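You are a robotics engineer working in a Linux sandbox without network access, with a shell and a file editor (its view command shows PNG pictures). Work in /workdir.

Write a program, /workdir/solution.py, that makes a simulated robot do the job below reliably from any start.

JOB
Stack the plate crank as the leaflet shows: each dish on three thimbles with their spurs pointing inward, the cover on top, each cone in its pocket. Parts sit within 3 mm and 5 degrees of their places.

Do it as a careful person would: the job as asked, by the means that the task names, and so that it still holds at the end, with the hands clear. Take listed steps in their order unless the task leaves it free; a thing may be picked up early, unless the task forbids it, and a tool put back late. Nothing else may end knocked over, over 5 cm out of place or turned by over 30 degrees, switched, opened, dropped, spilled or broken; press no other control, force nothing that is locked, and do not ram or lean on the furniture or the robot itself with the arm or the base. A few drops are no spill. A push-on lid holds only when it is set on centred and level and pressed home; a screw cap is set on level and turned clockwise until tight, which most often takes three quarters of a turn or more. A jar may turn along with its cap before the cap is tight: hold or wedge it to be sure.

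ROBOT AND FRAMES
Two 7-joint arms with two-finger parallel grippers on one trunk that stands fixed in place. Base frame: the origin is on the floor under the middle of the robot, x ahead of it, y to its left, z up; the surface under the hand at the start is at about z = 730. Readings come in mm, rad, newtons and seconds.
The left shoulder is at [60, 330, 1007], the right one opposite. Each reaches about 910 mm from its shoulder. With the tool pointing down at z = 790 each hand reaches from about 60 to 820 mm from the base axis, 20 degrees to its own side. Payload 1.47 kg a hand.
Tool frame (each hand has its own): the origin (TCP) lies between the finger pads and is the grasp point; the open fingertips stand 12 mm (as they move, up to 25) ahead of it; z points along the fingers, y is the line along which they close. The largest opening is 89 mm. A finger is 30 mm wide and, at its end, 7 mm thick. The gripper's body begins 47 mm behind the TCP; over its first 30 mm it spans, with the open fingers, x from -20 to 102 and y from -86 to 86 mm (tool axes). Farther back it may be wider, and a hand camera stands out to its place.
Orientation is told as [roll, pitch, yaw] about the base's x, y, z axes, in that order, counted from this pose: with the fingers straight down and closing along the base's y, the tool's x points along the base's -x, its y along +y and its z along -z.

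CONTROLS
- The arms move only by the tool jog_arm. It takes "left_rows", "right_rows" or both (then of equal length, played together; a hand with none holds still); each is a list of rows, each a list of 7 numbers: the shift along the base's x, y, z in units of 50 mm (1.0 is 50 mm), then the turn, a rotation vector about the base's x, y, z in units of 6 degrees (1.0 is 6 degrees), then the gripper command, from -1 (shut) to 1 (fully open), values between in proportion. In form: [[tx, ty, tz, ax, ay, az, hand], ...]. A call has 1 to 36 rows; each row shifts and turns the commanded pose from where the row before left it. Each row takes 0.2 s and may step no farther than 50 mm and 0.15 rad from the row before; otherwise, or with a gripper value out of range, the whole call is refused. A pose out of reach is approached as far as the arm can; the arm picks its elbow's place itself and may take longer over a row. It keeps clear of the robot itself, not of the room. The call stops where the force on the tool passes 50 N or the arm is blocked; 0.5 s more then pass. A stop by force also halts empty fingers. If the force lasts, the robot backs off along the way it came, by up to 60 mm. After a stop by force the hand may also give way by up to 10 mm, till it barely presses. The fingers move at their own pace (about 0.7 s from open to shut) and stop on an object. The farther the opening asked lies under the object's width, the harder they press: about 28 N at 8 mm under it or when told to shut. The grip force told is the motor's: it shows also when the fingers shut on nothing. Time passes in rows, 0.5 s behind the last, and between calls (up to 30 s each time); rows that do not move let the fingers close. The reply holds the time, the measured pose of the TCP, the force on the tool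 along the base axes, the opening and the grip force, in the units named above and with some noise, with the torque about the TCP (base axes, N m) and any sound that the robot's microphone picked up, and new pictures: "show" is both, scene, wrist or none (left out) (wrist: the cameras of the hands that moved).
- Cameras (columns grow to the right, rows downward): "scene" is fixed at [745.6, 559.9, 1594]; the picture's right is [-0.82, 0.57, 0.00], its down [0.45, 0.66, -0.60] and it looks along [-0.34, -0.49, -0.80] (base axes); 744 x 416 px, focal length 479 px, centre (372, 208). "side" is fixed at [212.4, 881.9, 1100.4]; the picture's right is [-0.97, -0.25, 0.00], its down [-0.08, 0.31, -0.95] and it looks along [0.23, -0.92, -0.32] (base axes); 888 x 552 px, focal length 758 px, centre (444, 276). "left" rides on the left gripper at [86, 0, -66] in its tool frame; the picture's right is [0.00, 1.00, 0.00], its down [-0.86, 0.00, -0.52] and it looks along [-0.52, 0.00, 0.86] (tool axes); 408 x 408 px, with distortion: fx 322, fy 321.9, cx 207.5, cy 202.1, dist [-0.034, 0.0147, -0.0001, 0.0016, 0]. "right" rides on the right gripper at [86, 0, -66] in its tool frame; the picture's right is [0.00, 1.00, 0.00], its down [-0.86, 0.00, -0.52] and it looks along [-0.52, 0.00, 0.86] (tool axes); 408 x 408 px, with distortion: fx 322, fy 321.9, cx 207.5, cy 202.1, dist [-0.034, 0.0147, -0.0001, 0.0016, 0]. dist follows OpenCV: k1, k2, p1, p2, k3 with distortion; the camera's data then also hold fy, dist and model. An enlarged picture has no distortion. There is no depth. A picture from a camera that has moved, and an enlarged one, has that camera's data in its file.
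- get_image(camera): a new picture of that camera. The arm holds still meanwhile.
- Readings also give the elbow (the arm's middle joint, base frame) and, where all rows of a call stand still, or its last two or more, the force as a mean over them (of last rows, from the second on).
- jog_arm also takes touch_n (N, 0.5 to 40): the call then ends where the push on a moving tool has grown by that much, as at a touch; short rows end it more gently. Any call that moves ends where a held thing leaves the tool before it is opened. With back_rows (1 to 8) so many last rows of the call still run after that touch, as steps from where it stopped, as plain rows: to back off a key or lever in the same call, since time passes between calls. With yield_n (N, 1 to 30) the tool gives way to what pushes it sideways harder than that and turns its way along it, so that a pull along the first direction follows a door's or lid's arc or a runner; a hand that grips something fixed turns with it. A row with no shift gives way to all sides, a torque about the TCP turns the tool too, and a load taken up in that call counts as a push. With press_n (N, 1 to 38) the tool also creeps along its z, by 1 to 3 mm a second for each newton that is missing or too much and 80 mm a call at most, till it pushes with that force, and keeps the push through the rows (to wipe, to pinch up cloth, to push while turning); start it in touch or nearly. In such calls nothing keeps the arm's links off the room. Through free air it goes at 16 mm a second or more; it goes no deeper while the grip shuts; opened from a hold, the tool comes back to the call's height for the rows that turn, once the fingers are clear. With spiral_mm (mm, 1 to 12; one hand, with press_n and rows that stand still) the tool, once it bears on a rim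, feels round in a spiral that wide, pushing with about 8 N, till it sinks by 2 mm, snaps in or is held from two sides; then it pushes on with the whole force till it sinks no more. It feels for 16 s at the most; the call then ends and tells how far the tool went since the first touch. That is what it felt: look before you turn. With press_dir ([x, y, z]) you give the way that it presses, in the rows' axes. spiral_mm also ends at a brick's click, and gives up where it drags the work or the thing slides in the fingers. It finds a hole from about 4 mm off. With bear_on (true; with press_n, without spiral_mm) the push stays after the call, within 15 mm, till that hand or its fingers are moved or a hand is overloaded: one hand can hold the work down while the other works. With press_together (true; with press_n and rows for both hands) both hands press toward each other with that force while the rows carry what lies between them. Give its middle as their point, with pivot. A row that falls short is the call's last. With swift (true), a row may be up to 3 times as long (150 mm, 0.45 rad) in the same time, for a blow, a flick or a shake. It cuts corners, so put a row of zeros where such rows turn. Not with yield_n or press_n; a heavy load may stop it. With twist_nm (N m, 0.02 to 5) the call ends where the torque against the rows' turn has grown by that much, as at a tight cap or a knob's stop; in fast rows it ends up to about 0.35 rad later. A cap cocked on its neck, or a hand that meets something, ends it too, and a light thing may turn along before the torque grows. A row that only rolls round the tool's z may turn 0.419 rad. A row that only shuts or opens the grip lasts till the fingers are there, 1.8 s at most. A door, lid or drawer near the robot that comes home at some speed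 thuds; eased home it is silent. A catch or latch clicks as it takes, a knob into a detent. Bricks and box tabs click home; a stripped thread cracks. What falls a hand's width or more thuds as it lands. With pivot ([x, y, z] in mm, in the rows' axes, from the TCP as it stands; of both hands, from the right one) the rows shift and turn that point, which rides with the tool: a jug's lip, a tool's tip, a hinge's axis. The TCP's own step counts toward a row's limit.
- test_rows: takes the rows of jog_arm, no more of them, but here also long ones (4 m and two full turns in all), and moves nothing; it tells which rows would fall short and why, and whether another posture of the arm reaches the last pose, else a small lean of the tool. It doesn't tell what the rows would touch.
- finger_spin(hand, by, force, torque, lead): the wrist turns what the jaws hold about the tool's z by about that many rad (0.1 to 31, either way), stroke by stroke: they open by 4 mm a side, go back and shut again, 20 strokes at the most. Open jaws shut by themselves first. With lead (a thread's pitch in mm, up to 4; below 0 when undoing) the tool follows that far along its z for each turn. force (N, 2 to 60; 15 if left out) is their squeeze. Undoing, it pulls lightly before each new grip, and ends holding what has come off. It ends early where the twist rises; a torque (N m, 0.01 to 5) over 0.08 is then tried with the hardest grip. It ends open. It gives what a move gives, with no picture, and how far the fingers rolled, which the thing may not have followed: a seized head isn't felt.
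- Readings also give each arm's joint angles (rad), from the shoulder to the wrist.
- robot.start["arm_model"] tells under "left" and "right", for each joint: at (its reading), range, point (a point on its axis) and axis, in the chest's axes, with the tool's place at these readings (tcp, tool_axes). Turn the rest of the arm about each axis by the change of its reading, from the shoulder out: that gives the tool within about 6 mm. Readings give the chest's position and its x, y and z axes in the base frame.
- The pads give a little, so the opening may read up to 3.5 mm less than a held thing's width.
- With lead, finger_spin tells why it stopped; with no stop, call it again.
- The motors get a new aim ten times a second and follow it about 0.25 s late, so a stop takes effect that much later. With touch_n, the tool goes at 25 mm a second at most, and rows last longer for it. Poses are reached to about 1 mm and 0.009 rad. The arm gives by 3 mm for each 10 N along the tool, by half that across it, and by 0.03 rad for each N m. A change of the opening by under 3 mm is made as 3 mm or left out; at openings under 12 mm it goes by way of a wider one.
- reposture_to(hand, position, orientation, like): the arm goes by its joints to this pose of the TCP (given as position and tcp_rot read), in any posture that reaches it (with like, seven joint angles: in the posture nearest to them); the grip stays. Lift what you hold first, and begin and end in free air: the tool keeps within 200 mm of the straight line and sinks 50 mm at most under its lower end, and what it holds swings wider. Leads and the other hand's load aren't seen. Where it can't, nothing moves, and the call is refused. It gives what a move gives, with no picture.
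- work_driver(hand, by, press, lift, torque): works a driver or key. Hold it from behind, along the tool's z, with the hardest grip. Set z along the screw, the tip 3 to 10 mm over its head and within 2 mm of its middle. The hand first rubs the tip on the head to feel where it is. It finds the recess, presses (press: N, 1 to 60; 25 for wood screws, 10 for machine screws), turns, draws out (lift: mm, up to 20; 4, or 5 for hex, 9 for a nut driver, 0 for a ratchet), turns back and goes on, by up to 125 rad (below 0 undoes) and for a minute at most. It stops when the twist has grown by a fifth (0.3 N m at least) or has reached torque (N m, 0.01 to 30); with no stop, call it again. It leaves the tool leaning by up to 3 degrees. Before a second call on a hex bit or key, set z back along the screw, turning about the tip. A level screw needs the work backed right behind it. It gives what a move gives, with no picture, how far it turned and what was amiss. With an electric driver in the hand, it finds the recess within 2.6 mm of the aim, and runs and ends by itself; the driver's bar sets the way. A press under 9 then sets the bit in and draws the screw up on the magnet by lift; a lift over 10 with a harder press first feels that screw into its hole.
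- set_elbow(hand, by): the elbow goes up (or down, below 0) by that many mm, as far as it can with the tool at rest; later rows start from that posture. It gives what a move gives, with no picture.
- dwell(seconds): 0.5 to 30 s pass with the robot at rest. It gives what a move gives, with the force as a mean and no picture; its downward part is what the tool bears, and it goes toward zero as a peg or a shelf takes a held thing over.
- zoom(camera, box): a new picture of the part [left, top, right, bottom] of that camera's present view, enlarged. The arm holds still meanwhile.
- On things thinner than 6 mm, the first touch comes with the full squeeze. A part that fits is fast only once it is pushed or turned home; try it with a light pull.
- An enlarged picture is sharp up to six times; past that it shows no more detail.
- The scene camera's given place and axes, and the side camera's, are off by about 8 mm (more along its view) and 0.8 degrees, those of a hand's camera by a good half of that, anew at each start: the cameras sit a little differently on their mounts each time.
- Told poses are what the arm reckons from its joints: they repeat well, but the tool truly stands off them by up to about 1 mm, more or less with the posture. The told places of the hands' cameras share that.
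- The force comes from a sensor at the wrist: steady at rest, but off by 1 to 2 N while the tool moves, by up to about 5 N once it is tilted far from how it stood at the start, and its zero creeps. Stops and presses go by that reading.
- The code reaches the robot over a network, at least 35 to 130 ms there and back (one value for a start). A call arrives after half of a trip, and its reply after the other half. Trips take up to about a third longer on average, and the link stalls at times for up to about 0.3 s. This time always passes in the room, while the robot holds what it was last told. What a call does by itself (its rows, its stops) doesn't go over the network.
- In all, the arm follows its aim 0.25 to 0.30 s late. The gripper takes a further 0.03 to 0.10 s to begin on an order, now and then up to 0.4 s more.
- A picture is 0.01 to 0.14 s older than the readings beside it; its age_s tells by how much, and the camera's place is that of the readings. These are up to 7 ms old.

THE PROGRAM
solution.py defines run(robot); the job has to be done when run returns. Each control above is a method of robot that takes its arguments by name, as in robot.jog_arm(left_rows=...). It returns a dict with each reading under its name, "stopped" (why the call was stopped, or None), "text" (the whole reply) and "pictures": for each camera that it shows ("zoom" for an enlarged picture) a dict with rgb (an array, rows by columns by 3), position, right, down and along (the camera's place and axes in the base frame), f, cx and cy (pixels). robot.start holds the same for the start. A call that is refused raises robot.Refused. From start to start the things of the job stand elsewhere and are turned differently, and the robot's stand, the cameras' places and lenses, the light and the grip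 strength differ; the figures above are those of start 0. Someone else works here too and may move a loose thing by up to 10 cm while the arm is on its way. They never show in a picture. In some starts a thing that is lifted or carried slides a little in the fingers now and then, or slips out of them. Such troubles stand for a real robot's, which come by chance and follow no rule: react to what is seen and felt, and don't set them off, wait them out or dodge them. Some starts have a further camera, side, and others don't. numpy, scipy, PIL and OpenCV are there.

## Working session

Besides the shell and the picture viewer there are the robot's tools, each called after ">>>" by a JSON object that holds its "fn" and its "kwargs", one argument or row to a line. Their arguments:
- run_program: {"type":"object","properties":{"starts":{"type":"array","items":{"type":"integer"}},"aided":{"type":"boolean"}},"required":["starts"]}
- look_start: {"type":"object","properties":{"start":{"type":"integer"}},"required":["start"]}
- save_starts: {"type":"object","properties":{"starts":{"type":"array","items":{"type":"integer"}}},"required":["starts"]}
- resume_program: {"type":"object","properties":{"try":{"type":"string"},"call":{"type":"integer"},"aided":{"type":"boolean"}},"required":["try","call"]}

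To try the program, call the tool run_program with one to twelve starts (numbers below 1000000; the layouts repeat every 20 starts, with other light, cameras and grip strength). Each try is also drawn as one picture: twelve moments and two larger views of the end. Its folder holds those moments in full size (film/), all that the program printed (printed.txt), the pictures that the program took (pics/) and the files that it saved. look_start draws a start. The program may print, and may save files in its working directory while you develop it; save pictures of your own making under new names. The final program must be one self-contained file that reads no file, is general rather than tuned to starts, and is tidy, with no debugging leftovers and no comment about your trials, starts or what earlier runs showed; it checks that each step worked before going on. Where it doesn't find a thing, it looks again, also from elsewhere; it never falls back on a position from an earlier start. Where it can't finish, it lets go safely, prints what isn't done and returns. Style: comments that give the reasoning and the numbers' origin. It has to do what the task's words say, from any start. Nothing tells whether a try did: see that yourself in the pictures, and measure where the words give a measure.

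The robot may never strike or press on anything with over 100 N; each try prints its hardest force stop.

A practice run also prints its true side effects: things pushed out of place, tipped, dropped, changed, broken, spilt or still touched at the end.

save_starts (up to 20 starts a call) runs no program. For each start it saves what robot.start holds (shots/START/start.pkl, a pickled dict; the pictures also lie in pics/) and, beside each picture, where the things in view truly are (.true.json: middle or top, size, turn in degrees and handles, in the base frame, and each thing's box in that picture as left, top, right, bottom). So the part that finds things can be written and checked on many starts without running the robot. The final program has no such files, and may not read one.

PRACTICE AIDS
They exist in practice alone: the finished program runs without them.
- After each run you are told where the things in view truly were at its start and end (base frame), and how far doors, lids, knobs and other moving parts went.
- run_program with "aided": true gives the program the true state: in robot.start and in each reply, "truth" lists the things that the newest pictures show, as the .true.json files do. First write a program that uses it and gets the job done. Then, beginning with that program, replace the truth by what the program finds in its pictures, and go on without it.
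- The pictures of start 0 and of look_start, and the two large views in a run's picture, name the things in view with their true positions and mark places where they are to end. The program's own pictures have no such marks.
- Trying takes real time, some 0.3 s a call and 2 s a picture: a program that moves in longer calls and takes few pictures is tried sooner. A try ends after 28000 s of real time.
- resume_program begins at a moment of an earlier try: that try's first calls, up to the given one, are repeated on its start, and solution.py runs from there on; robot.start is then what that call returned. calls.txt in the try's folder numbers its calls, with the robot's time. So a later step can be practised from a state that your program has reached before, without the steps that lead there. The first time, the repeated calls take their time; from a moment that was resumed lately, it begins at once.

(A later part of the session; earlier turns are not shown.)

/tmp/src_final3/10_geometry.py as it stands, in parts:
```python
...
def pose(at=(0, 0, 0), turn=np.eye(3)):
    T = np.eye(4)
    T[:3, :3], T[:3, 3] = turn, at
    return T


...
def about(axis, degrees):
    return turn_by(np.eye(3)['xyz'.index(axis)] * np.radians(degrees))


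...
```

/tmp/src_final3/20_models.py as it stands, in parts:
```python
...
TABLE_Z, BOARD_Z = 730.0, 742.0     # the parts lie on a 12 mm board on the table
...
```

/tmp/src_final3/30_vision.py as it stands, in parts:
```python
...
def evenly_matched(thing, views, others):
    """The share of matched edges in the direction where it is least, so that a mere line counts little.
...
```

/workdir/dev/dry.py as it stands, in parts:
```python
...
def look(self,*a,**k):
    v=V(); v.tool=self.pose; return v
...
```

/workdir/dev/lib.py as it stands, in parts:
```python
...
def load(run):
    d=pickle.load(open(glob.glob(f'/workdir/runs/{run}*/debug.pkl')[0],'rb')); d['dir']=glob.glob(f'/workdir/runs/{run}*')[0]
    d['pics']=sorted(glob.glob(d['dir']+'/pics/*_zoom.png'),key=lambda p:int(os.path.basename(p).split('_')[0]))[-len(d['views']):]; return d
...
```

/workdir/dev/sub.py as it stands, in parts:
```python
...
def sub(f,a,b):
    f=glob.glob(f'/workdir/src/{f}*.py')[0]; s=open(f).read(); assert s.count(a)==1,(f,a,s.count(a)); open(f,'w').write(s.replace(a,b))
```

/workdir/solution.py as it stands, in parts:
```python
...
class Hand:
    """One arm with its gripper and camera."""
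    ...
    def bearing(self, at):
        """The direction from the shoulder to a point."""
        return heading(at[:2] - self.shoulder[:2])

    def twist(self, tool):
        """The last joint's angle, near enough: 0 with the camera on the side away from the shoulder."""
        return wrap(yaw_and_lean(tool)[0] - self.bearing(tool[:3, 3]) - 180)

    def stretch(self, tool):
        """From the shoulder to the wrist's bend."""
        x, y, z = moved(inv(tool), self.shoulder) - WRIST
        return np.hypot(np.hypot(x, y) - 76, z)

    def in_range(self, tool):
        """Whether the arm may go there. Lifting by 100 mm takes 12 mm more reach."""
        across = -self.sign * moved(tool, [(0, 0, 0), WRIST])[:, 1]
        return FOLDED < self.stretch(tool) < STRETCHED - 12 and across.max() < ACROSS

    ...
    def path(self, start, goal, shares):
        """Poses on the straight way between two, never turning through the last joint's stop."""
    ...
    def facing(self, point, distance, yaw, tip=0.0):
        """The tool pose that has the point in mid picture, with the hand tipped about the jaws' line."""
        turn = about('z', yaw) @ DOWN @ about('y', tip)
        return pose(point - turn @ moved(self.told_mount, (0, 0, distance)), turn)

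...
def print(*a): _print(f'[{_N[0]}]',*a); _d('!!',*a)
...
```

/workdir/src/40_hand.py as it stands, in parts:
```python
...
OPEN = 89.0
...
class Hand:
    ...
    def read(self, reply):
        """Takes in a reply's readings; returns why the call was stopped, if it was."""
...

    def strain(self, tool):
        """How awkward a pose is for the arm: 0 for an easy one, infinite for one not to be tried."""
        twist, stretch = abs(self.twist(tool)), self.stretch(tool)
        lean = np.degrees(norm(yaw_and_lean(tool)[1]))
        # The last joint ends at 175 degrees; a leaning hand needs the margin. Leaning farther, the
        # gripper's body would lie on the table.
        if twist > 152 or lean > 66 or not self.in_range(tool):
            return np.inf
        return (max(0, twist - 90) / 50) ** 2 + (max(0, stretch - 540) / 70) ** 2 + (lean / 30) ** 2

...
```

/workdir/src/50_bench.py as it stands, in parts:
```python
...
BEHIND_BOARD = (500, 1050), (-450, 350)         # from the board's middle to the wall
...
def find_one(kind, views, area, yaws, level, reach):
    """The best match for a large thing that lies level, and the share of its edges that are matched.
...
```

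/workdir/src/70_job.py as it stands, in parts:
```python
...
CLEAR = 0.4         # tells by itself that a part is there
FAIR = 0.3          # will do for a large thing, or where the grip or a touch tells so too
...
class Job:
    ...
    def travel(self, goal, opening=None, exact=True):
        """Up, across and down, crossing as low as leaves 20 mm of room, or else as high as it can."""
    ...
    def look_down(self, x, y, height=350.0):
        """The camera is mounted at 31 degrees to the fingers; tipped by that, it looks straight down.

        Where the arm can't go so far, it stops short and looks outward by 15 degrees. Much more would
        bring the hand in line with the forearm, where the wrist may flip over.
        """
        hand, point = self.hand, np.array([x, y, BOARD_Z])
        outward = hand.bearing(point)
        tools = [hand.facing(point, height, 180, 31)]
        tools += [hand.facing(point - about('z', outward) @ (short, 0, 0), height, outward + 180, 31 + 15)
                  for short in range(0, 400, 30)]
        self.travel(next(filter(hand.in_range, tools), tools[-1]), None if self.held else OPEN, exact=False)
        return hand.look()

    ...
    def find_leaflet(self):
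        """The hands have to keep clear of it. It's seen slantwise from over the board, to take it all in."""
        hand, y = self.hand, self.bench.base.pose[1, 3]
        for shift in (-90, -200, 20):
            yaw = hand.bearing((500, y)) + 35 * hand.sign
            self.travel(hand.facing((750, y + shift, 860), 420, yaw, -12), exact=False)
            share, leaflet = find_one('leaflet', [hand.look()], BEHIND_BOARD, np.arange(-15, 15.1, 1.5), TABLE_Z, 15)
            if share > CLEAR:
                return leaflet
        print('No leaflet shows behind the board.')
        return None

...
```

```bash
cd /workdir && cat src/30_vision.py
```

```text
# ----------------------------------------------------------------------------------------------
# Vision: the parts are as pale as the board, so they are found and measured by their edges
# ----------------------------------------------------------------------------------------------

def log_colours(rgb):
    """Brightness and two colour contrasts on a log scale, so that shade doesn't weaken edges.

    Adding a tenth of the range first keeps the grain of dark areas from being blown up.
    """
    red, green, blue = np.moveaxis(np.log(np.asarray(rgb, np.float32) + 25), -1, 0)
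    return np.stack([(red + green + blue) / 3, 1.5 * (red - blue), 1.5 * green - 0.75 * (red + blue)], -1)


# The two colour contrasts of the glazes, the cones and the bare ceramic, read off pictures of them.
TINTS = {'blue': (-0.62, -0.02), 'green': (-0.03, 0.3), 'pink': (0.48, -0.24), 'white': (0.04, 0.0),
         'orange': (1.4, 0.08), 'yellow': (1.2, 0.4), 'purple': (-0.08, -0.36), 'ceramic': (0.33, 0.045)}


def off_colour(tint, colour):
    """Below 1 where a tint passes for the colour; shade and light shift the first contrast more."""
    return norm((tint - TINTS[colour]) / (0.4, 0.18), axis=-1)


def edge_energy(signal):
    """Per pixel: the squared gradient, and the same times cos and sin of twice its direction."""
    gx, gy = (cv2.Sobel(signal, -1, *order, scale=1 / 8) for order in ((1, 0), (0, 1)))
    xx, yy, xy = (np.einsum('ijk,ijk->ij', a, b) for a, b in ((gx, gx), (gy, gy), (gx, gy)))
    return np.dstack([xx + yy, xx - yy, 2 * xy])


def sample(image, pixels):
    return cv2.remap(image, pixels.astype(np.float32), None, cv2.INTER_LINEAR)


class View:
    """An undistorted picture from a hand's camera, with the tool's pose at that moment."""

    def __init__(self, hand, picture):
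        self.hand, self.rgb, self.f = hand, picture['rgb'], picture['f']
        self.centre = np.array([picture['cx'], picture['cy']]) - 0.5
        self.told_tool = pose(-hand.offset) @ hand.pose
        # An enlarged picture has pixels to spare: smoothing them brings out faint edges in shade.
        self.blur = max(0.9, 0.65 * self.f / hand.lens['f'])
        self.signal = log_colours(cv2.GaussianBlur(self.rgb.astype(np.float32), (0, 0), self.blur))
        self.energy = edge_energy(self.signal)
        # Usable pixels: not the picture's border, and not the fingers with a margin round them.
        self.usable = np.zeros(self.rgb.shape[:2], np.float32)
        self.usable[3:-3, 3:-3] = 1
        for corners in finger_solids(hand.opening):
            points = moved(inv(hand.mount), corners + np.sign(corners - corners.mean(0)) * hand.mount_doubt)
            cv2.fillConvexPoly(self.usable, cv2.convexHull(self.pixels(points).round().astype(np.int32)), 0)
        # Most pixels lie on no edge, so the median tells what noise and wood grain give. The
        # second term is half a grey level, the least that a picture without noise resolves.
        self.faint = 2 * np.median(self.energy[self.usable > 0, 0]) + (0.003 / self.blur) ** 2

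    @property
    def tool(self):
        """Worked out anew each time, so that a later calibration corrects earlier views too."""
        return pose(self.hand.offset) @ self.told_tool

    @property
    def camera(self):
        return self.tool @ self.hand.mount

    def pixels(self, points):
        """Where points that are given in the camera's own frame show."""
        return self.f * points[..., :2] / np.maximum(points[..., 2:], 1) + self.centre

    def project(self, points):
        return self.pixels(moved(inv(self.camera), points))

    def shows(self, points):
        return sample(self.usable, self.project(np.atleast_2d(points))[None])[0] > 0.99

    def tint(self, points):
        """The two colour contrasts at these points, less the camera's colour cast."""
        return sample(self.signal, self.project(points))[..., 1:] - self.hand.cast


def camera_pose(picture):
    axes = np.array([picture['right'], picture['down'], picture['along']], float).T
    return pose(picture['position'], Rotation.from_matrix(axes).as_matrix())


class Edges:
    """What a view shows across the predicted edges of some things, up to `reach` mm either way."""

    def __init__(self, view, things, others, reach):
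        camera = view.camera
        eye = camera[:3, 3]
        rows = []
        for thing in things:
            shape = thing.shape
            shown = shape.seen_from(moved(inv(thing.pose), eye))
            points = moved(thing.pose, shape.points[shown])
            keep = view.shows(points) if len(points) else np.zeros(0, bool)
            for other in (*things, *others):
                if other is not thing and keep.any():
                    into = inv(other.pose)
                    keep[keep] = ~other.shape.hides(moved(into, points[keep]), moved(into, eye))
            rows.append(np.c_[points, shape.tangents[shown] @ thing.pose[:3, :3].T, shape.lengths[shown]][keep])
        rows = np.vstack(rows)
        self.count = len(rows)
        if not self.count:
            return
        self.points = rows[:, :3]
        local = moved(inv(camera), self.points)
        pixels = view.pixels(local)
        along = view.project(self.points + 0.1 * rows[:, 3:6]) - pixels
        self.pixel = local[:, 2] / view.f                               # mm a pixel
        self.slack = local[:, 2] / 250                                  # mm that 0.2 degrees at the arm make
        self.lengths = rows[:, 6] * norm(along, axis=1) * self.pixel / 0.1      # as foreshortened
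        along /= norm(along, axis=1)[:, None] + 1e-9
        across = np.c_[-along[:, 1], along[:, 0]]
        # How far each edge moves across itself (mm) as the thing, or else the camera, moves.
        slope = np.c_[across, -np.sum(across * local[:, :2], 1) / local[:, 2]]
        self.slope = slope @ camera[:3, :3].T
        self.by_camera = -np.c_[slope, np.cross(local, slope)]
        # Along a short line across each sample, look for peaks of the gradient in that direction.
        self.half = int(max(2, reach / self.pixel.mean())) + 2
        steps = np.arange(-self.half, self.half + 1)
        lines = pixels[:, None] + steps[None, :, None] * across[:, None]
        energy = sum(sample(view.energy, lines + k * view.blur * along[:, None]) for k in (-1, 0, 1)) / 3
        total, cos, sin = np.moveaxis(energy, -1, 0)
        aligned = cos * (across[:, :1] ** 2 - across[:, 1:] ** 2) + sin * 2 * across[:, :1] * across[:, 1:]
        rise = np.sqrt(np.maximum(total + aligned, 0) / 2)
        before, here, after = rise[:, :-2], rise[:, 1:-1], rise[:, 2:]
        peak = (here > before) & (here >= after) & (sample(view.usable, lines[:, 1:-1]) > 0.99)
        # Strength: near 1 for a clear edge that runs the right way, 0 for one 30 degrees off.
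        self.strength = peak * np.maximum((2 * aligned - total) / (total + view.faint), 0)[:, 1:-1]
        vertex = 0.5 * (before - after) / (before - 2 * here + after - 1e-9)    # of a parabola through the peak
        self.offsets = (steps[1:-1] + peak * vertex) * self.pixel[:, None]

    def by_motion(self, origin):
        """How far each edge moves across itself as the things shift, or turn about this origin."""
        return np.c_[self.slope, np.cross(self.points - origin, self.slope)]

    def support(self, shifts, width):
        """The matched length of edge for each column of shifts (mm), with a tolerance of `width`."""
        spread = max(1.0, width / self.pixel.mean())
        table = cv2.dilate(self.strength.astype(np.float32), np.ones((1, 1 + 2 * int(spread / 2 + 0.5))))
        table = np.pad(cv2.GaussianBlur(table, (2 * int(2 * spread) + 1, 1), spread / 2), ((0, 0), (1, 1)))
        index = np.clip(np.rint(shifts / self.pixel[:, None]).astype(int) + self.half, 0, 2 * self.half)
        return self.lengths @ np.take_along_axis(table, index, 1)

    def nearest(self, width):
        """For each edge sample the offset (mm) and the weight of the likeliest edge near it."""
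        merit = self.strength * np.exp(-0.5 * (self.offsets / np.maximum(width, self.slack[:, None])) ** 2)
        rows, best = np.arange(self.count), merit.argmax(1)
        return self.offsets[rows, best], merit[rows, best]


# Steps that fill a box in six dimensions; the first is no step at all.
SCATTER = np.random.default_rng(0).uniform(-1, 1, (1500, 6)) * (np.arange(1500) > 0)[:, None]
# A hand camera's told place is off by about 5 mm, more along its view, and 0.5 degrees.
MOUNT_ERROR = doubt(5, 10, 0.5, 0.5)


def fit(things, views, spread, others=(), reach=5.0, axes=np.eye(3), calibrate=False):
    """Moves the things, as one rigid body, until their edges lie on those in the views.

    `spread` tells how well their present pose is known (see doubt), along `axes`; `others` may
    hide them. With `calibrate` the camera's mount is corrected as well. Returns the share of
    the visible edges that are matched, and their length in mm.
    """
    prior = things[0].pose
    frame = np.kron(np.eye(2), axes)
    hand = views[0].hand

    def look(width):
        return [e for e in (Edges(view, things, others, width) for view in views) if e.count]

    def move(step):
        motion = nudged(things[0].pose, step) @ inv(things[0].pose)
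        for thing in things:
            thing.pose = motion @ thing.pose

    # Parallel edges lie as little as 5 mm apart, so first try many poses at once, for the whole
    # pattern of edges; only then is each edge drawn to its nearest match.
    edges = look(1.5 * reach)
    if edges:
        slopes = [e.by_motion(prior[:3, 3]) for e in edges]
        box = np.minimum(2 * spread, np.r_[[reach] * 3, [min(0.35, reach / things[0].shape.half.max())] * 3])
        best = np.zeros(6)
        for scale in (1.0, 0.35):
            steps = best + (SCATTER * box * scale) @ frame.T
            best = steps[np.argmax(sum(e.support(s @ steps.T, reach * scale / 4) for e, s in zip(edges, slopes)))]
        move(best)
    # The tolerance narrows to 0.5 mm, about a pixel of the camera at its working distance.
    for width in np.maximum((reach / 4, reach / 6, 0, 0), 0.5):
        edges = look(2.5 * width)
        if not edges:
            return 0.0, 0.0
        slopes = np.vstack([np.c_[e.by_motion(things[0].pose[:3, 3]) @ frame, e.by_camera] for e in edges])
        offsets, merits = np.hstack([e.nearest(width) for e in edges])
        lengths, slack = np.hstack([(e.lengths, e.slack) for e in edges])
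        # Every 5 mm of edge counts as one reading, the better the nearer it is to the camera.
        weights = merits * lengths / 5 / (0.7 * slack) ** 2
        strayed = np.r_[frame.T @ step_between(prior, things[0].pose),
                        calibrate * step_between(np.eye(4), inv(hand.told_mount) @ hand.mount)]
        stiffness = np.r_[spread, MOUNT_ERROR * (1 if calibrate else 1e-5)] ** -2.0
        step = np.zeros(12)
        for _ in range(4):              # least squares, with ever less weight on edges that don't agree
            robust = weights / (1 + ((slopes @ step - offsets) / np.maximum(width, slack)) ** 2)
            step = np.linalg.solve(slopes.T @ (slopes * robust[:, None]) + np.diag(stiffness),
                                   slopes.T @ (robust * offsets) - stiffness * strayed)
        move(frame @ step[:6])
        if calibrate:
            hand.mount = hand.mount @ nudged(np.eye(4), step[6:])
    return merits @ lengths / lengths.sum(), lengths.sum()


def best_fit(thing, guesses, views, spread, others, reach, axes=np.eye(3), penalty=lambda at: 0.0):
    """Fits from each guess and keeps the best; the first is the likeliest and wins near ties.

    Returns the share of matched edges, scaled down where less than half a small part (60 mm) shows.
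    """
    results = []
    for k, guess in enumerate(guesses):
        fitted = thing.at(guess)
        share, length = fit([fitted], views, spread, others, reach, axes)
        results.append((share * min(1, length / 60) + 0.02 * (k == 0) - penalty(fitted.pose), fitted.pose))
    share, thing.pose = max(results, key=lambda result: result[0])
    return share


def fit_mount(base, views):
    """Corrects the camera's mount and the base's pose together, from views on all sides of the base.

    A wrong mount displaces the base differently in each view, by more than its parallel edges lie
    apart. So it is first fitted in each view by itself, and the mount is made to explain these fits.
    Returns the least share of matched edges among them, and how many pixels they still disagree.
    """
    hand, start, spread = views[0].hand, base.pose, doubt(15, 0.05, 0.05, 4)
    # Together the guesses reach 24 mm, three times what the mount's error makes at this distance.
    guesses = [flat(x, y) @ start for x, y in itertools.product((0, -12, 12), repeat=2)]
    shares, pixels = [], []
    for view in views:
        shares.append(best_fit(base, guesses, [view], doubt(6, 8, 0.5, 2), (), 12))
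        pixels.append(view.project(base.corners))

    def misses():
        return np.subtract([view.project(base.corners) for view in views], pixels)

    def errors(sigmas):
        """The corners' misses share one cause in each view, so it takes several to count as one reading."""
        base.pose = nudged(start, sigmas[:6] * spread)
        hand.mount = hand.told_mount @ nudged(np.eye(4), sigmas[6:] * MOUNT_ERROR)
        return np.r_[misses().ravel() / 5, sigmas]

    errors(least_squares(errors, np.zeros(12)).x)
    fit([base], views, spread, reach=4, calibrate=True)
    return min(shares), norm(misses(), axis=2).max()


def evenly_matched(thing, views, others):
    """The share of matched edges in the direction where it is least, so that a mere line counts little.

    It is scaled down where under 100 mm of edge show, about one view of a small part.
    """
    edges = [e for e in (Edges(view, [thing], others, 1.25) for view in views) if e.count]
    if not edges:
        return 0.0
    merits, lengths = np.hstack([(e.nearest(0.5)[1], e.lengths) for e in edges])
    across = np.hstack([np.arctan2(e.slope[:, 1], e.slope[:, 0]) for e in edges])
    weights = lengths[:, None] * np.cos(across[:, None] - np.radians(np.arange(0, 180, 30))) ** 4
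    return (merits @ weights / weights.sum(0)).min() * min(1, lengths.sum() / 100)


class Plan:
    """Views redrawn as seen from straight above, one layer for each height, and merged.

    An edge falls on the same cell in all views only in the layer of its true height, so a part's
    outline can be searched for anywhere by shifting and adding layers.
    """

    def __init__(self, views, xs, ys, cell):
        self.views, self.cell, self.layers = views, cell, {}
        self.grid = np.stack(np.meshgrid(np.arange(*xs, cell), np.arange(*ys, cell)), -1)

    def redrawn(self, z):
        """Each view's signal on the cells of the plane at height z, and which of the cells it shows."""
        for view in self.views:
            pixels = view.project(np.dstack([self.grid, np.full(self.grid.shape[:2], z)]))
            usable = cv2.erode(np.uint8(sample(view.usable, pixels) > 0.99), np.ones((3, 3)))
            if usable.any():
                blur = max(0.3, 0.4 * self.cell * view.f / (view.camera[2, 3] - z))
                yield sample(cv2.GaussianBlur(view.signal, (0, 0), blur), pixels), usable

    def layer(self, z):
        """Twice the edges' direction as a complex number; of full length well above 1.5 % contrast a cell."""
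        if z not in self.layers:
            field, count = np.zeros(self.grid.shape, np.float32), np.zeros(self.grid.shape[:2], np.float32)
            for signal, usable in self.redrawn(z):
                energy = edge_energy(signal)
                field += energy[..., 1:] * (usable / (energy[..., 0] + 0.015 ** 2))[..., None]
                count += usable
            field = cv2.GaussianBlur(field / np.maximum(count, 1)[..., None], (0, 0), 0.7)
            self.layers[z] = field[..., 0] - 1j * field[..., 1]
        return self.layers[z]

    def tinted(self, z, colours):
        """The cells that show one of these colours at height z, or lie within 6 mm of one that does."""
        points = np.dstack([self.grid, np.full(self.grid.shape[:2], z)])
        found = np.zeros(self.grid.shape[:2], np.uint8)
        for view in self.views:
            tint, usable = view.tint(points), sample(view.usable, view.project(points)) > 0.99
            for colour in colours:
                found |= usable & (off_colour(tint, colour) < 1)
        return cv2.dilate(cv2.erode(found, np.ones((2, 2))), np.ones((2 * int(6 / self.cell) + 1,) * 2)) > 0

    def search(self, kind, rest, yaws, count, *grounds):
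        """The `count` best poses for a thing that rests in the given way, best first.

        `grounds` give the heights that it may rest on, for all cells or for each; nan rules one out.
        """
        shape, size = SHAPES[kind], self.grid.shape[:2]
        pad = int(shape.radius / self.cell) + 1
        padded = [cv2.getOptimalDFTSize(n + pad) for n in size]
        spectra = {}
        best, which, tried = np.full(size, -1.0, np.float32), np.zeros(size, int), []
        grounds = np.array([np.broadcast_to(ground, size) for ground in grounds])
        # The pattern: the level edges that show from above, sorted into layers 4 mm apart.
        shown = shape.seen_from(moved(inv(rest), moved(rest, shape.middle) + (0, 0, 400)))
        shown = shown[np.abs(shape.tangents[shown] @ rest[2, :3]) < 0.5]
        for level in np.unique(grounds[np.isfinite(grounds)]):
            heights = 4 * np.rint((moved(rest, shape.points[shown])[:, 2] + level) / 4)
            for yaw in yaws:
                at = flat(z=level, yaw=yaw) @ rest
                cells = np.rint(moved(at, shape.points[shown])[:, :2] / self.cell).astype(int)
                tangents = shape.tangents[shown] @ at[:2, :3].T
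                votes = -shape.lengths[shown] * np.exp(2j * np.arctan2(tangents[:, 1], tangents[:, 0]))
                total = 0               # the correlation at all cells at once, by Fourier transform
                for z in np.unique(heights):
                    if z not in spectra:
                        spectra[z] = fft2(self.layer(z), padded)
                    stamp, here = np.zeros(padded, np.complex64), heights == z
                    np.add.at(stamp, (-cells[here, 1] % padded[0], -cells[here, 0] % padded[1]), votes[here])
                    total = total + spectra[z] * fft2(stamp)
                score = ifft2(total).real[:size[0], :size[1]] / shape.lengths[shown].sum()
                score[(grounds != level).all(0)] = -1
                which[score > best] = len(tried)
                best = np.maximum(best, score)
                tried.append(at)
        peaks = np.argwhere((best == cv2.dilate(best, np.ones((9, 9)))) & (best > 0))
        peaks = sorted(map(tuple, peaks), key=lambda p: -best[p])[:count]
        return [pose((*self.grid[p], 0)) @ tried[which[p]] for p in peaks]
```

```bash
cd /workdir && sed -n 296,370p src/70_job.py; cat src/50_bench.py; cat dev/sub.py; cat /tmp/h4.py; cat build.sh
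```

```text
    def measure_stack(self, views, others):
        """The stack as these views have it, which takes out the arm's error in this posture."""
        bench = self.bench
        still, pushed = ([thing.at(thing.pose) for thing in bench.stack] for _ in range(2))
        share, length = fit(still, views, doubt(1.2, 0.7, 0.05, 0.4), others, 3)
        # The base is loose, too. It has been pushed if a fit that may roam matches far better; such a
        # fit gains up to 0.13 from the columns' play alone, and 0.35 or more from a real push.
        fit(pushed, views, doubt(6, 0.7, 0.05, 2), others, 12)
        roaming, _ = fit(pushed, views, doubt(3, 0.7, 0.05, 1.5), others, 4)
        stack, share = (pushed, roaming) if roaming > max(share, FAIR) + 0.15 else (still, share)
        if share < FAIR or length < 60:
            self.find_base(self.views_round(bench.base.middle))
            raise Trouble("the stack isn't where it was seen")
        if not alike(bench.base.pose, stack[0].pose, doubt(2.5, 5, 1, 2)):      # more than the arm errs
            bench.move_stack(levelled(stack[0].pose))
        return stack

    # ---- Handling parts ----

    def reaches(self, hand, poses):
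        self.use(hand)                  # or the other arm might count as being in the way
        return hand.can_follow(poses)

    def plan(self, thing, goals, placing, check_reach=True):
        """The best move to one of the goals, or None. Changing hands costs a little, a dazzled camera much."""
        hands = [(0.7 * (hand is not self.hand) + 6 * hand.dazzled, hand) for hand in (self.right, self.left)]
        offered = PLACING[thing.kind] + ([] if placing else MAKESHIFT[thing.kind])
        return choose_move(self.bench, hands, thing, offered, goals, self.shunned, check_reach and self.reaches)

    def plan_stop(self, thing, goals):
        """A move that stands the part up in a free spot, or else lays it so that this can be done next.

        From there it has to get on to one of the goals, if there are any.
        """
        between = (thing.pose[:3, 3] + self.bench.base.pose[:3, 3]) / 2
        self.bench.loose.remove(thing)
        try:
            spots = self.bench.free_spots(thing, between)
            rests = [UPRIGHT] if thing.rest is UPRIGHT else [UPRIGHT, thing.rest]
            for rest, spot in itertools.product(rests, spots):
                turned = [spot @ flat(yaw=yaw) for yaw in range(0, 360, 30)]
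                move = self.plan(thing, [(0, at @ rest) for at in turned], False, not goals)
                if not move:
                    continue
                if not goals:
                    return move
                # Each way of turning it there costs what the move from there on would.
                onward = goals if rest is UPRIGHT else [(0, at) for at in turned]
                moves = [(self.plan(thing.at(at @ rest), onward, rest is UPRIGHT, False), at @ rest) for at in turned]
                move = self.plan(thing, [(move.cost, stop) for move, stop in moves if move], False)
                if move and self.plan(thing.at(move.goal), onward, rest is UPRIGHT):
                    return move
        finally:
            self.bench.loose.append(thing)
        return None

    def choose(self, parts, goals):
        """The first part that the hands can take, the move, and whether it ends in the part's place."""
        for thing in parts:
            move = thing.rest is UPRIGHT and self.plan(thing, goals, True)
            if move:
                return thing, move, True
            move = self.plan_stop(thing, goals)
            if move:
                return thing, move, False
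        self.look_round(parts[0].middle)
        raise Trouble(f'the hands have no way to take the {parts[0]}')

    def take(self, parts, goals):
        """Picks one of the parts up; returns the pose to take it to, and whether that is its place."""
        for _ in range(4):
            thing, move, direct = self.choose(parts, goals)
            self.use(move.hand)
            hand, grasp, thing.pose = move.hand, move.grasp, move.start

# ----------------------------------------------------------------------------------------------
# What lies where
# ----------------------------------------------------------------------------------------------

DISHES = ('blue', 'green', 'pink', 'white')     # from the bottom up, as in the leaflet's steps
CONES = ('orange', 'yellow', 'purple')          # from left to right, seen from the rack's side
WORK_AREA = (170, 820), (-700, 560)             # the part of the table that the hands can reach
BEHIND_BOARD = (500, 1050), (-450, 350)         # from the board's middle to the wall
SMALL = ('thimble', 'cone')                     # the parts that can fall over

# How to search for each kind: the cell's size (mm), the yaws to try, how many the kit has, their
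# colours, and the share of matched edges above which a find is sure. That share lies between what
# clutter gives and what the part does; it is lowest for a cone, which its colour gives away.
Search = collections.namedtuple('Search', 'cell yaws count colours share')
SEARCHES = {'dish': Search(2.5, [0], 4, DISHES, 0.4),
            'cover': Search(2.5, range(0, 120, 5), 1, (), 0.3),
            'cone': Search(1.5, range(0, 360, 15), 3, CONES, 0.15),
            'thimble': Search(1.5, range(0, 360, 15), 12, (), 0.27)}


def area_round(point):
    """As far as a part is moved by someone else, or rolls after a fall, plus its own half width."""
    return [(middle - 150, middle + 150) for middle in point[:2]]


def colour_of(thing, views):
    """The nearest of the colours that this kind comes in, or None if it looks like none of them."""
    patch = moved(thing.pose, ring(25, 5) if thing.kind == 'dish' else ring(3, 15))     # its floor, or its core
    tints = np.vstack([view.tint(patch[None])[0][view.shows(patch)] for view in views])
    if not len(tints):
        return None
    off = {colour: off_colour(np.median(tints, axis=0), colour) for colour in SEARCHES[thing.kind].colours}
    return min(off, key=off.get) if min(off.values()) < 1.5 else None


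def rightly_coloured(thing, views):
    """Edges alone can mislead: an empty pocket has much the same ones as a cone's foot."""
    return not thing.colour or views[0].hand.dazzled or colour_of(thing, views) == thing.colour


def find_one(kind, views, area, yaws, level, reach):
    """The best match for a large thing that lies level, and the share of its edges that are matched.

    Any such thing shows well over 500 mm of edge; a match with less is scaled down.
    """
    found = []
    for at in Plan(views, *area, 4.0).search(kind, UPRIGHT, yaws, 3, level):
        thing = Thing(kind, at)
        share, length = fit([thing], views, doubt(reach, 0.05, 0.02, 3), reach=reach)
        found.append((share * min(1, length / 500), thing))
    return max(found, key=lambda pair: pair[0], default=(0, None))


class Bench:
    """The things on the table."""

    def __init__(self):
        self.table = Thing('table', flat(z=TABLE_Z))
        self.board = self.leaflet = self.base = None
        self.stacked = {}               # for each step that is done, its part
        self.loose = []
        self.mirages = []               # parts that seemed to show from afar, but not from close by
        self.bad_spots = []             # where a part couldn't be set down

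    @property
    def stack(self):
        return [self.base, *self.stacked.values()]

    def standing(self, but=None):
        """All that stands on the table and the board, and may hide a part."""
        return [t for t in (self.leaflet, *self.stack, *self.loose) if t is not None and t is not but]

    def move_stack(self, base_pose):
        """The base is now known to be here, and all that is on it has gone along."""
        motion = base_pose @ inv(self.base.pose)
        for thing in self.stack + [t for t in self.loose if t.raised]:
            thing.pose = motion @ thing.pose

    def inside_board(self, points, far=0.0, right=0.0):
        """How far within the board's outline, widened on these two sides, the points lie."""
        local = (points[..., :2] - self.board.pose[:2, 3]) @ self.board.pose[:2, :2]
        half = self.board.shape.half[:2]
        return np.minimum(half + (far, 0) - local, half + (0, right) + local).min(-1)

    def level(self, points):
        """No part is under 12 mm wide, so one whose middle is this near to the board stands on it."""
        return np.where(self.inside_board(points) > -5, BOARD_Z, TABLE_Z)

    def settle(self, thing):
        """Lays a part level where it has to be so; returns how well its pose is then known."""
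        yaw = 0.01 if thing.kind == 'dish' else 8       # half the search's step; a dish's yaw doesn't show
        spot, within = thing.spot, self.inside_board(thing.corners)
        if thing.raised:
            return doubt(2, 1, 2, yaw)
        overhangs = within.min() < -15 and within.max() > 0
        if tilt_of(spot) > 4 or overhangs and not (thing.kind in SMALL and thing.rest is UPRIGHT):
            return doubt(3, 3, 4, yaw)      # it leans on something, or may tip over the board's edge
        thing.pose = flat(*spot[:2, 3], self.level(spot[:3, 3]), yaw_of(spot)) @ thing.rest
        return doubt(3, 0.7, 0.3, yaw)

    def gaps(self, shape, at, but=None):
        """How far a body in this pose is from each thing."""
        things = [t for t in (self.table, self.board, *self.standing(but)) if t is not None]
        return np.array([gap_between(shape, at, t.shape, t.pose) for t in things])

    def ground(self, plan, on_floors):
        """For each cell of the plan, the height on which a part would rest there; nan where none can."""
        # The table ends 45 mm before the board and 70 mm left of it, and goes on along the other sides.
        heights = np.where(self.inside_board(plan.grid, 115, 115) > -35, self.level(plan.grid), np.nan)
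        for thing in filter(None, [self.leaflet] + [t for t in self.standing() if t.kind in FLOORS]):
            outline = np.rint((thing.corners[:, :2] - plan.grid[0, 0]) / plan.cell).astype(np.int32)
            floor = thing.pose[2, 3] + FLOORS.get(thing.kind, np.nan) if on_floors else np.nan
            cv2.fillConvexPoly(heights, cv2.convexHull(outline), floor)
        return heights

    def take_stock(self, views, area, fallen=True, leniency=1.0):
        """Finds the loose parts in this area afresh; the large ones first, as they rule out the rest.

        With a `leniency` under 1 it also lists doubtful finds, which a close look will settle.
        """
        (x0, x1), (y0, y1) = area
        former = [t for t in self.loose if x0 < t.pose[0, 3] < x1 and y0 < t.pose[1, 3] < y1]
        self.loose = [t for t in self.loose if t not in former]
        plans = {}
        for kind, how in SEARCHES.items():
            known = [t for t in self.standing() if t.kind == kind and (t.sure or t.colour)]
            missing, colours = how.count - len(known), set(how.colours) - {t.colour for t in known}
            if missing <= 0:
                continue
            if how.cell not in plans:
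                plans[how.cell] = Plan(views, (x0 - 50, x1 + 50), (y0 - 50, y1 + 50), how.cell)
            plan = plans[how.cell]
            ground = self.ground(plan, fallen)
            if kind == 'cone':
                ground[~plan.tinted(BOARD_Z + 8, colours)] = np.nan
            # Twice as many poses as parts, and some more, since clutter may outdo a part in the rough search.
            count = 2 * missing + 8
            hunches = [Thing(kind, at) for rest in (RESTS[kind] if fallen else [UPRIGHT])
                       for at in plan.search(kind, rest, how.yaws, count, ground)]
            if fallen:
                hunches += self.propped(kind, colours, plan, count, ground) + [t for t in former if t.kind == kind]
            found = [(self.weigh(thing, views), thing) for thing in hunches if not self.overlaps(thing)]
            for share, thing in sorted(found, key=lambda pair: -pair[0]):
                thing.colour, thing.sure = colour_of(thing, views) if how.colours else None, share > how.share
                if (missing and share > leniency * how.share and not self.overlaps(thing)
                        and (thing.colour in colours or not how.colours)):
                    self.loose.append(thing)
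                    colours.discard(thing.colour)
                    missing -= 1

    def propped(self, kind, colours, plan, count, ground):
        """Hunches for a part that is more or less upright on top of others, at any height up to the stack's.

        Each is fitted from level and from six slants of 17 degrees, about what a thimble under
        one side of a dish gives, and what a thimble that is cocked on its peg has.
        """
        top = max(t.corners[:, 2].max() for t in self.stack)
        heights = [np.where(np.isnan(ground), np.nan, z) for z in np.arange(BOARD_Z + 8, top + 8, 8)]
        things = [Thing(kind, at) for at in plan.search(kind, UPRIGHT, SEARCHES[kind].yaws, count, *heights)]
        things = [t for t in things if not colours or colour_of(t, plan.views) in colours]
        slants = [np.eye(3)] + [turn_by(about('z', a) @ (0.3, 0, 0)) for a in range(0, 360, 60)]
        for thing in things:
            guesses = [pose(thing.middle, slant) @ pose(-thing.middle) @ thing.pose for slant in slants]
            best_fit(thing, guesses, plan.views, doubt(4, 6, 8, 6), self.near(thing), 8)
        # Nothing hangs in mid air: past the table and the board, the gaps are those to other things.
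        return [t for t in things if t.raised and self.gaps(t.shape, t.pose)[2:].min() < 3]

    def near(self, thing):
        """The things that may hide it from above."""
        return [t for t in self.standing() if apart(t.pose, thing.pose) < 150]

    def weigh(self, thing, views):
        """Fits a roughly found part; returns how well it matches, marked down for each mirage there."""
        rest, near = thing.rest, self.near(thing)
        fit([thing], views, self.settle(thing), near, 2.5 * SEARCHES[thing.kind].cell)
        doubted = sum(t.rest is rest and norm(t.middle - thing.middle) < 12 for t in self.mirages)
        return evenly_matched(thing, views, near) * 0.6 ** doubted

    def overlaps(self, thing):
        """Whether it would be inside another thing, by more than a rough find is off.

        A part that is found twice has its edges on the other's faces rather than inside them, so
        their axes are compared as well, at half height; two real parts are 12 mm apart at least.
        """
        core = thing.shape.middle * UP
        return any(gap_between(thing.shape, thing.pose, t.shape, t.pose) < -2.5
                   or t.kind == thing.kind and norm(moved(t.pose, core) - moved(thing.pose, core)) < 12
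                   for t in self.standing(thing))

    def uncovered(self, thing):
        """Whether nothing stands above its axis, nor above where a thimble has its spur."""
        points, eye = moved(thing.pose, [(0, 0, SPUR_TOP), (20, 0, SPUR_TOP)]), thing.middle + 1000 * UP
        return not any(t.shape.hides(moved(inv(t.pose), points), moved(inv(t.pose), eye)).any()
                       for t in self.standing(thing))

    def strays(self):
        """The loose parts that lie on the stack or on each other, from the top down."""
        return sorted((t for t in self.loose if t.raised), key=lambda t: -t.spot[2, 3])

    def free_spots(self, thing, near):
        """Level poses on the board, 70 mm apart, where a hand has room round this part; the nearest first."""
        spots = moved(self.board.pose, [(x, y, 0) for x in range(-125, 126, 25) for y in range(-400, 401, 25)])
        spots = spots[self.inside_board(spots) > thing.shape.half[:2].max() + 10]
        # 50 mm round the part suit any grasp and 10 mm a few. By the stack, the wrist needs room too.
        room = np.min([norm(spots[:, None, :2] - t.corners[::3, :2], axis=2).min(1) - 45 * (t is self.base)
                       for t in self.standing(thing)], axis=0) - thing.shape.half[:2].max()
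        room[norm(spots[:, :2] - self.base.middle[:2], axis=1) < 150] = -100
        chosen = []
        for k in np.argsort(norm(spots[:, :2] - near[:2], axis=1) + 10 * np.maximum(0, 50 - room)):
            if room[k] > 10 and all(norm((spots[k] - other)[:2]) > 70 for other in chosen + self.bad_spots):
                chosen.append(spots[k])
        return [flat(x, y, BOARD_Z) for x, y, _ in chosen]

import glob
def sub(f,a,b):
    f=glob.glob(f'/workdir/src/{f}*.py')[0]; s=open(f).read(); assert s.count(a)==1,(f,a,s.count(a)); open(f,'w').write(s.replace(a,b))

# dazzle a camera by start: chosen from the start's left y reading
_run3=run
def _gain(rgb,g): return np.clip(255*((rgb/255.)**2.2*g)**(1/2.2),0,255).round().astype(np.uint8)
class _Dazzle:
    def __init__(s,r,side,share):
        s._r=r; s.Refused=r.Refused; s.start=r.start; s.side=side
        rgb=r.start['pictures'][side]['rgb']
        s.g=next((g for g in np.arange(1,40,.25) if np.median(_gain(rgb,g).mean(2))>=share),1)
        r.start['pictures'][side]['rgb']=_gain(rgb,s.g); _print('DAZZLE',side,s.g,np.mean(r.start['pictures'][side]['rgb'].max(2)>=250))
    def __getattr__(s,n): return getattr(s._r,n)
    def zoom(s,**k):
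        r=s._r.zoom(**k)
        if k['camera']==s.side: r['pictures']['zoom']['rgb']=_gain(r['pictures']['zoom']['rgb'],s.g)
        return r
def run(robot):
    if np.median(robot.start['pictures']['left']['rgb'].mean(2))>250: return _run3(robot)
    _run3(_Dazzle(robot,'right',253.6))
#!/bin/bash
cd /workdir; if [ "$1" = final ]; then cat src/*.py > solution.py; else cat src/*.py dev/debug.py $1 > solution.py; fi
python3 -c "import solution" && (python3 -m pyflakes solution.py 2>/dev/null | head -5; wc -l solution.py)
```

```bash
cd /workdir && ./build.sh final && cat dev/dry.py | head -80; ls runs | tail -5; ls runs/061*/ ; ls runs/061*/*183* | head -30
```

```text
1976 solution.py
"""Kinematic dry run with perfect perception on random layouts: planning, travel and clearances."""
import sys,glob,pickle,time,numpy as np
sys.path.insert(0,'/workdir')
import solution as S
from solution import *
start=pickle.load(open(sorted(glob.glob('/workdir/shots/*/start.pkl'))[0],'rb'))
boards=[]
for f in glob.glob('/workdir/runs/04[38]*/debug.pkl'):
    t=pickle.load(open(f,'rb'))['things']; boards.append((t[0][2],[x[2] for x in t if x[0]=='leaflet']))
class V: pass
def look(self,*a,**k):
    v=V(); v.tool=self.pose; return v
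S.Hand.look=look; S.best_fit=lambda *a,**k:0.8; S.fit=lambda *a,**k:(0.8,500); S.rightly_coloured=lambda *a:True
S.Bench.take_stock=lambda *a,**k:None; S.Job.gripping=lambda s:True
class R:
    class Refused(Exception): pass
    def __init__(s): s.start=start; s.state=dict(start); s.n=0; s.low={}; s.short=0
    def poses(s,side,rows):
        h=getattr(s.job,side); p=h.pose
        for r in rows:
            for _ in range(3):
                p=nudged(p,np.r_[np.multiply(r[:3],50),np.radians(r[3:6])*6]/3); yield p
    def test_rows(s,**k):
        (name,rows),=k.items(); side=name[:-5]; h=getattr(s.job,side)
        return {f'{side} hand would fall short':any(not 131<h.stretch(p)<649 for p in list(s.poses(side,rows))[2::3])}
    def set_elbow(s,**k): return dict(s.state,stopped=None)
    def jog_arm(s,**k):
        name=[n for n in k if n.endswith('_rows')][0]; rows=k[name]; side=name[:-5]; job=s.job; h=getattr(job,side); s.n+=1
        names=[]; f=sys._getframe()
        while f: names.append(f.f_code.co_name); f=f.f_back
        for r in rows: assert norm(r[:3])<=1 and np.radians(norm(r[3:6])*6)<=.15
        o=max(rows[-1][6]*44.8+44.2, job.width if job.held or rows[-1][6]<-.95 else 0)
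        for p in s.poses(side,rows):
            if not 131<h.stretch(p)<649: s.short=max(s.short,h.stretch(p)-649,131-h.stretch(p)); s.shortwho=[n for n in names if n in vars(Job)][:3]
            if 'travel' in names:
                g=job.bench.gaps(hand_shape(round(o)),p).min()
                if job.held: g=min(g,job.bench.gaps(job.held.shape,p@job.held.pose).min())
                who=names[names.index('travel')+1]
                s.low[who]=min(s.low.get(who,99),round(g,1))
        s.state[side+'_position']=p[:3,3]; s.state[side+'_tcp_rot']=Rotation.from_matrix(p[:3,:3]@DOWN).as_euler('xyz')
        s.state[side+'_opening']=o; s.state[side+'_joint angles']=[0]*6+[np.radians(h.twist(p)*h.sign)]
        return dict(s.state,stopped=None)
def layout(job,rng):
    b=job.bench; board,leaf=boards[rng.integers(len(boards))]
    b.board=Thing('board',board); b.leaflet=Thing('leaflet',leaf[0]) if leaf else None
    def place(kind,xs,ys,room,colour=None):
        while True:
            x,y,_=moved(board,(rng.uniform(*xs),rng.uniform(*ys),0))
            t=Thing(kind,flat(x,y,BOARD_Z,rng.uniform(0,360)),colour)
            if all(gap_between(t.shape,t.pose,o.shape,o.pose)>room for o in b.standing()): return t
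            room-=0.01
    b.base=place('base',(-90,40),(-150,110),0)
    for c in DISHES: b.loose.append(place('dish',(-145,145),(60,400),20,c))
    b.loose.append(place('cover',(-130,130),(60,400),15))
    for k in range(12): b.loose.append(place('thimble',(-160,160),(-425,-20),18))
    for c in CONES: b.loose.append(place('cone',(-160,160),(-425,-150),18,c))
for seed in range(int(sys.argv[1]),int(sys.argv[2])):
    r=R(); job=r.job=Job(r); layout(job,np.random.default_rng(seed)); t=time.time(); out=[]
    S.print=lambda *a:out.append(' '.join(map(str,a)))
    job.hand=job.right; job.park(); job.hand=job.left; r.low={}
    try: job.stack_up(); res='ok'
    except Stuck as e: res=f'STUCK {e} {[str(s) for s in job.to_do]}'
    job.withdraw(); p=job.bench.base.pose
    print(seed,res,f'base {p[0,3]:.0f},{p[1,3]:.0f} y{yaw_of(p):.0f} calls {r.n} {time.time()-t:.0f}s',r.low,f'short {r.short:.0f} {r.shortwho}' if r.short else '',dict(collections.Counter(out)),flush=True)
060_start155
061_start170
061_start183
061_start186
061_start208
runs/061_start170/:
calls.txt
debug.pkl
debug.txt
film
film.png
pics
printed.txt
solution.py

runs/061_start183/:
calls.txt
debug.pkl
debug.txt
film
film.png
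pics
printed.txt
solution.py

runs/061_start186/:
calls.txt
debug.pkl
debug.txt
film
film.png
pics
printed.txt
solution.py

runs/061_start208/:
calls.txt
debug.pkl
debug.txt
film
film.png
pics
printed.txt
solution.pyls: cannot access 'runs/061*/*183*': No such file or directory
```

```bash
cd /workdir && cat > /tmp/lf.py <<'E'
import sys,glob,pickle,numpy as np
sys.path.insert(0,'/workdir')
from solution import *
start=pickle.load(open(sorted(glob.glob('/workdir/shots/*/start.pkl'))[0],'rb'))
class R: pass
r=R(); r.start=start
for side in ('right','left'):
    hand=Hand(r,side)
    print(side,hand.shoulder)
    for y in (-200,-100,0,100):
        for shift in (-90,-200,20):
            yaw = hand.bearing((500, y)) + 35 * hand.sign
            t=hand.facing((750, y + shift, 860), 420, yaw, -12)
            print(y,shift,t[:3,3].round(),round(yaw),round(hand.stretch(t)),round(hand.twist(t)),hand.in_range(t))
E
python3 /tmp/lf.py; python3 - <<'E'
import pickle,glob,numpy as np
for f in sorted(glob.glob('/workdir/runs/0[45]*/debug.pkl'))[-40:]:
    try:
        t=pickle.load(open(f,'rb'))['things']
    except Exception as e: continue
    b=[x[2] for x in t if x[0]=='base']; l=[x[2] for x in t if x[0]=='leaflet']
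    print(f.split('/')[3], b[0][:2,3].round() if b else None, l[0][:2,3].round() if l else None)
E
```

```text
right [  59.8 -330.  1006.9]
-200 -90 [ 571. -230. 1119.] -19 527 150 True
-200 -200 [ 571. -340. 1119.] -19 515 163 True
-200 20 [ 571. -120. 1119.] -19 557 139 True
-100 -90 [ 563. -165. 1119.] -7 532 154 True
-100 -200 [ 563. -275. 1119.] -7 510 166 True
-100 20 [ 563.  -55. 1119.] -7 571 144 True
0 -90 [ 561.  -96. 1119.] 2 549 157 True
0 -200 [ 561. -206. 1119.] 2 518 168 True
0 20 [ 561.   14. 1119.] 2 598 147 True
100 -90 [ 564.  -20. 1119.] 9 579 158 True
100 -200 [ 564. -130. 1119.] 9 538 168 True
100 20 [ 564.   90. 1119.] 9 636 150 False
left [  59.8  330.  1006.9]
-200 -90 [ 567. -239. 1118.] -15 729 -147 False
-200 -200 [ 567. -349. 1118.] -15 808 -142 False
-200 20 [ 567. -129. 1118.] -15 658 -153 False
-100 -90 [ 563. -159. 1118.] -9 677 -145 False
-100 -200 [ 563. -269. 1118.] -9 751 -139 False
-100 20 [ 563.  -49. 1118.] -9 613 -152 True
0 -90 [ 561.  -83. 1118.] -2 634 -142 False
0 -200 [ 561. -193. 1118.] -2 702 -136 False
0 20 [ 561.   27. 1118.] -2 577 -151 True
100 -90 [ 562.  -14. 1118.] 7 602 -138 True
100 -200 [ 562. -124. 1118.] 7 665 -130 False
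100 20 [ 562.   96. 1118.] 7 553 -148 True
043_start116 [378.  10.] [623.   6.]
043_start118 [531.  15.] [771.  -7.]
043_start121 [361.  39.] [623.  22.]
043_start124 [491. -82.] [784. -74.]
043_start125 [381. -85.] [ 633. -116.]
043_start126 [431. -85.] [ 683. -107.]
043_start127 [543. -73.] [714. -94.]
043_start129 [ 471. -168.] [ 681. -206.]
043_start130 [381. -41.] [ 631. -154.]
043_start131 [547. -74.] [ 779. -148.]
043_start132 [ 337. -112.] [ 636. -180.]
043_start133 [ 381. -135.] [ 634. -123.]
045_start149 [ 471. -168.] [ 681. -207.]
046_start149 [ 390. -181.] [ 681. -207.]
047_start149 [ 390. -181.] [ 682. -208.]
048_start150 [382. -41.] [ 631. -155.]
048_start151 [546. -73.] [ 779. -150.]
048_start152 [ 337. -113.] [ 630. -182.]
048_start153 [ 381. -135.] [ 634. -114.]
048_start154 [431. -35.] [679. -66.]
048_start155 [483. -85.] [727. -64.]
048_start156 [379.  11.] [626.  10.]
048_start158 [531.  15.] [773.  -8.]
048_start166 [431. -85.] [ 681. -109.]
048_start167 [543. -72.] [715. -93.]
048_start168 [480. -13.] [762. -49.]
048_start169 [ 471. -168.] [ 680. -205.]
056_start170 None None
056_start171 None None
056_start183 None None
056_start208 [481. -14.] [763. -51.]
057_start170 None None
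057_start171 None None
057_start183 None None
057_start186 None None
058_start170 [381. -41.] [574.  86.]
058_start171 [547. -74.] [ 779. -150.]
058_start183 [460. -95.] None
058_start186 [428. -80.] None
```

```bash
cd /workdir && python3 - <<'E'
exec(open('dev/sub.py').read())
sub('40','''    def strain(self, tool):''','''    def drawn_in(self, tool):
        """The tool pose shifted toward the shoulder just so far that the arm may go there."""
        outward = about('z', self.bearing(tool[:3, 3]))[:, 0]
        poses = [pose(-mm * outward) @ tool for mm in range(0, 400, 30)]
        return next(filter(self.in_range, poses), poses[-1])

    def strain(self, tool):''')
sub('70','''        outward = hand.bearing(point)
        tools = [hand.facing(point, height, 180, 31)]
        tools += [hand.facing(point - about('z', outward) @ (short, 0, 0), height, outward + 180, 31 + 15)
                  for short in range(0, 400, 30)]
        self.travel(next(filter(hand.in_range, tools), tools[-1]), None if self.held else OPEN, exact=False)
''','''        tool = hand.facing(point, height, 180, 31)
        if not hand.in_range(tool):
            tool = hand.drawn_in(hand.facing(point, height, hand.bearing(point) + 180, 31 + 15))
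        self.travel(tool, None if self.held else OPEN, exact=False)
''')
sub('70','''            self.travel(hand.facing((750, y + shift, 860), 420, yaw, -12), exact=False)
            share, leaflet = find_one('leaflet', [hand.look()], BEHIND_BOARD, np.arange(-15, 15.1, 1.5), TABLE_Z, 15)
            if share > CLEAR:
                return leaflet
''','''            self.travel(hand.drawn_in(hand.facing((750, y + shift, 860), 420, yaw, -12)), exact=False)
            views = [hand.look()]
            share, leaflet = find_one('leaflet', views, BEHIND_BOARD, np.arange(-15, 15.1, 1.5), TABLE_Z, 15)
            # The board's far edge would pass for the leaflet's long ones, so the short ones must match too.
            if share > CLEAR and evenly_matched(leaflet, views, ()) > FAIR:
                return leaflet
''')
E
./build.sh final; sed -i 's/t=hand.facing(\(.*\))$/t=hand.drawn_in(hand.facing(\1))/' /tmp/lf.py; python3 /tmp/lf.py; python3 dev/dry.py 0 3; ./build.sh /tmp/h4.py
```

```text
1983 solution.py
right [  59.8 -330.  1006.9]
-200 -90 [ 571. -230. 1119.] -19 527 150 True
-200 -200 [ 571. -340. 1119.] -19 515 163 True
-200 20 [ 571. -120. 1119.] -19 557 139 True
-100 -90 [ 563. -165. 1119.] -7 532 154 True
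-100 -200 [ 563. -275. 1119.] -7 510 166 True
-100 20 [ 563.  -55. 1119.] -7 571 144 True
0 -90 [ 561.  -96. 1119.] 2 549 157 True
0 -200 [ 561. -206. 1119.] 2 518 168 True
0 20 [ 561.   14. 1119.] 2 598 147 True
100 -90 [ 564.  -20. 1119.] 9 579 158 True
100 -200 [ 564. -130. 1119.] 9 538 168 True
100 20 [ 541.   70. 1119.] 9 611 150 True
left [  59.8  330.  1006.9]
-200 -90 [ 488. -150. 1118.] -15 626 -147 True
-200 -200 [ 442. -181. 1118.] -15 625 -142 True
-200 20 [ 545. -109. 1118.] -15 633 -153 True
-100 -90 [ 520. -117. 1118.] -9 626 -145 True
-100 -200 [ 467. -154. 1118.] -9 621 -139 True
-100 20 [ 563.  -49. 1118.] -9 613 -152 True
0 -90 [ 537.  -64. 1118.] -2 609 -142 True
0 -200 [ 498. -128. 1118.] -2 625 -136 True
0 20 [ 561.   27. 1118.] -2 577 -151 True
100 -90 [ 562.  -14. 1118.] 7 602 -138 True
100 -200 [ 517.  -83. 1118.] 7 614 -130 True
100 20 [ 562.   96. 1118.] 7 553 -148 True
0 ok base 343,-179 y6 calls 370 33s {'park': np.float64(25.0), 'sight': np.float64(4.7), 'aim': np.float64(10.7), 'set_down': np.float64(8.0), 'look_down': np.float64(9.9)}  {}
1 ok base 433,-247 y-18 calls 343 11s {'park': np.float64(25.0), 'sight': np.float64(4.9), 'aim': np.float64(10.7), 'look_down': np.float64(9.9)}  {}
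2 ok base 350,22 y33 calls 384 46s {'sight': np.float64(4.9), 'aim': np.float64(10.7), 'park': np.float64(25.0), 'set_down': np.float64(14.5), 'look_down': np.float64(9.9)}  {}
2065 solution.py
```

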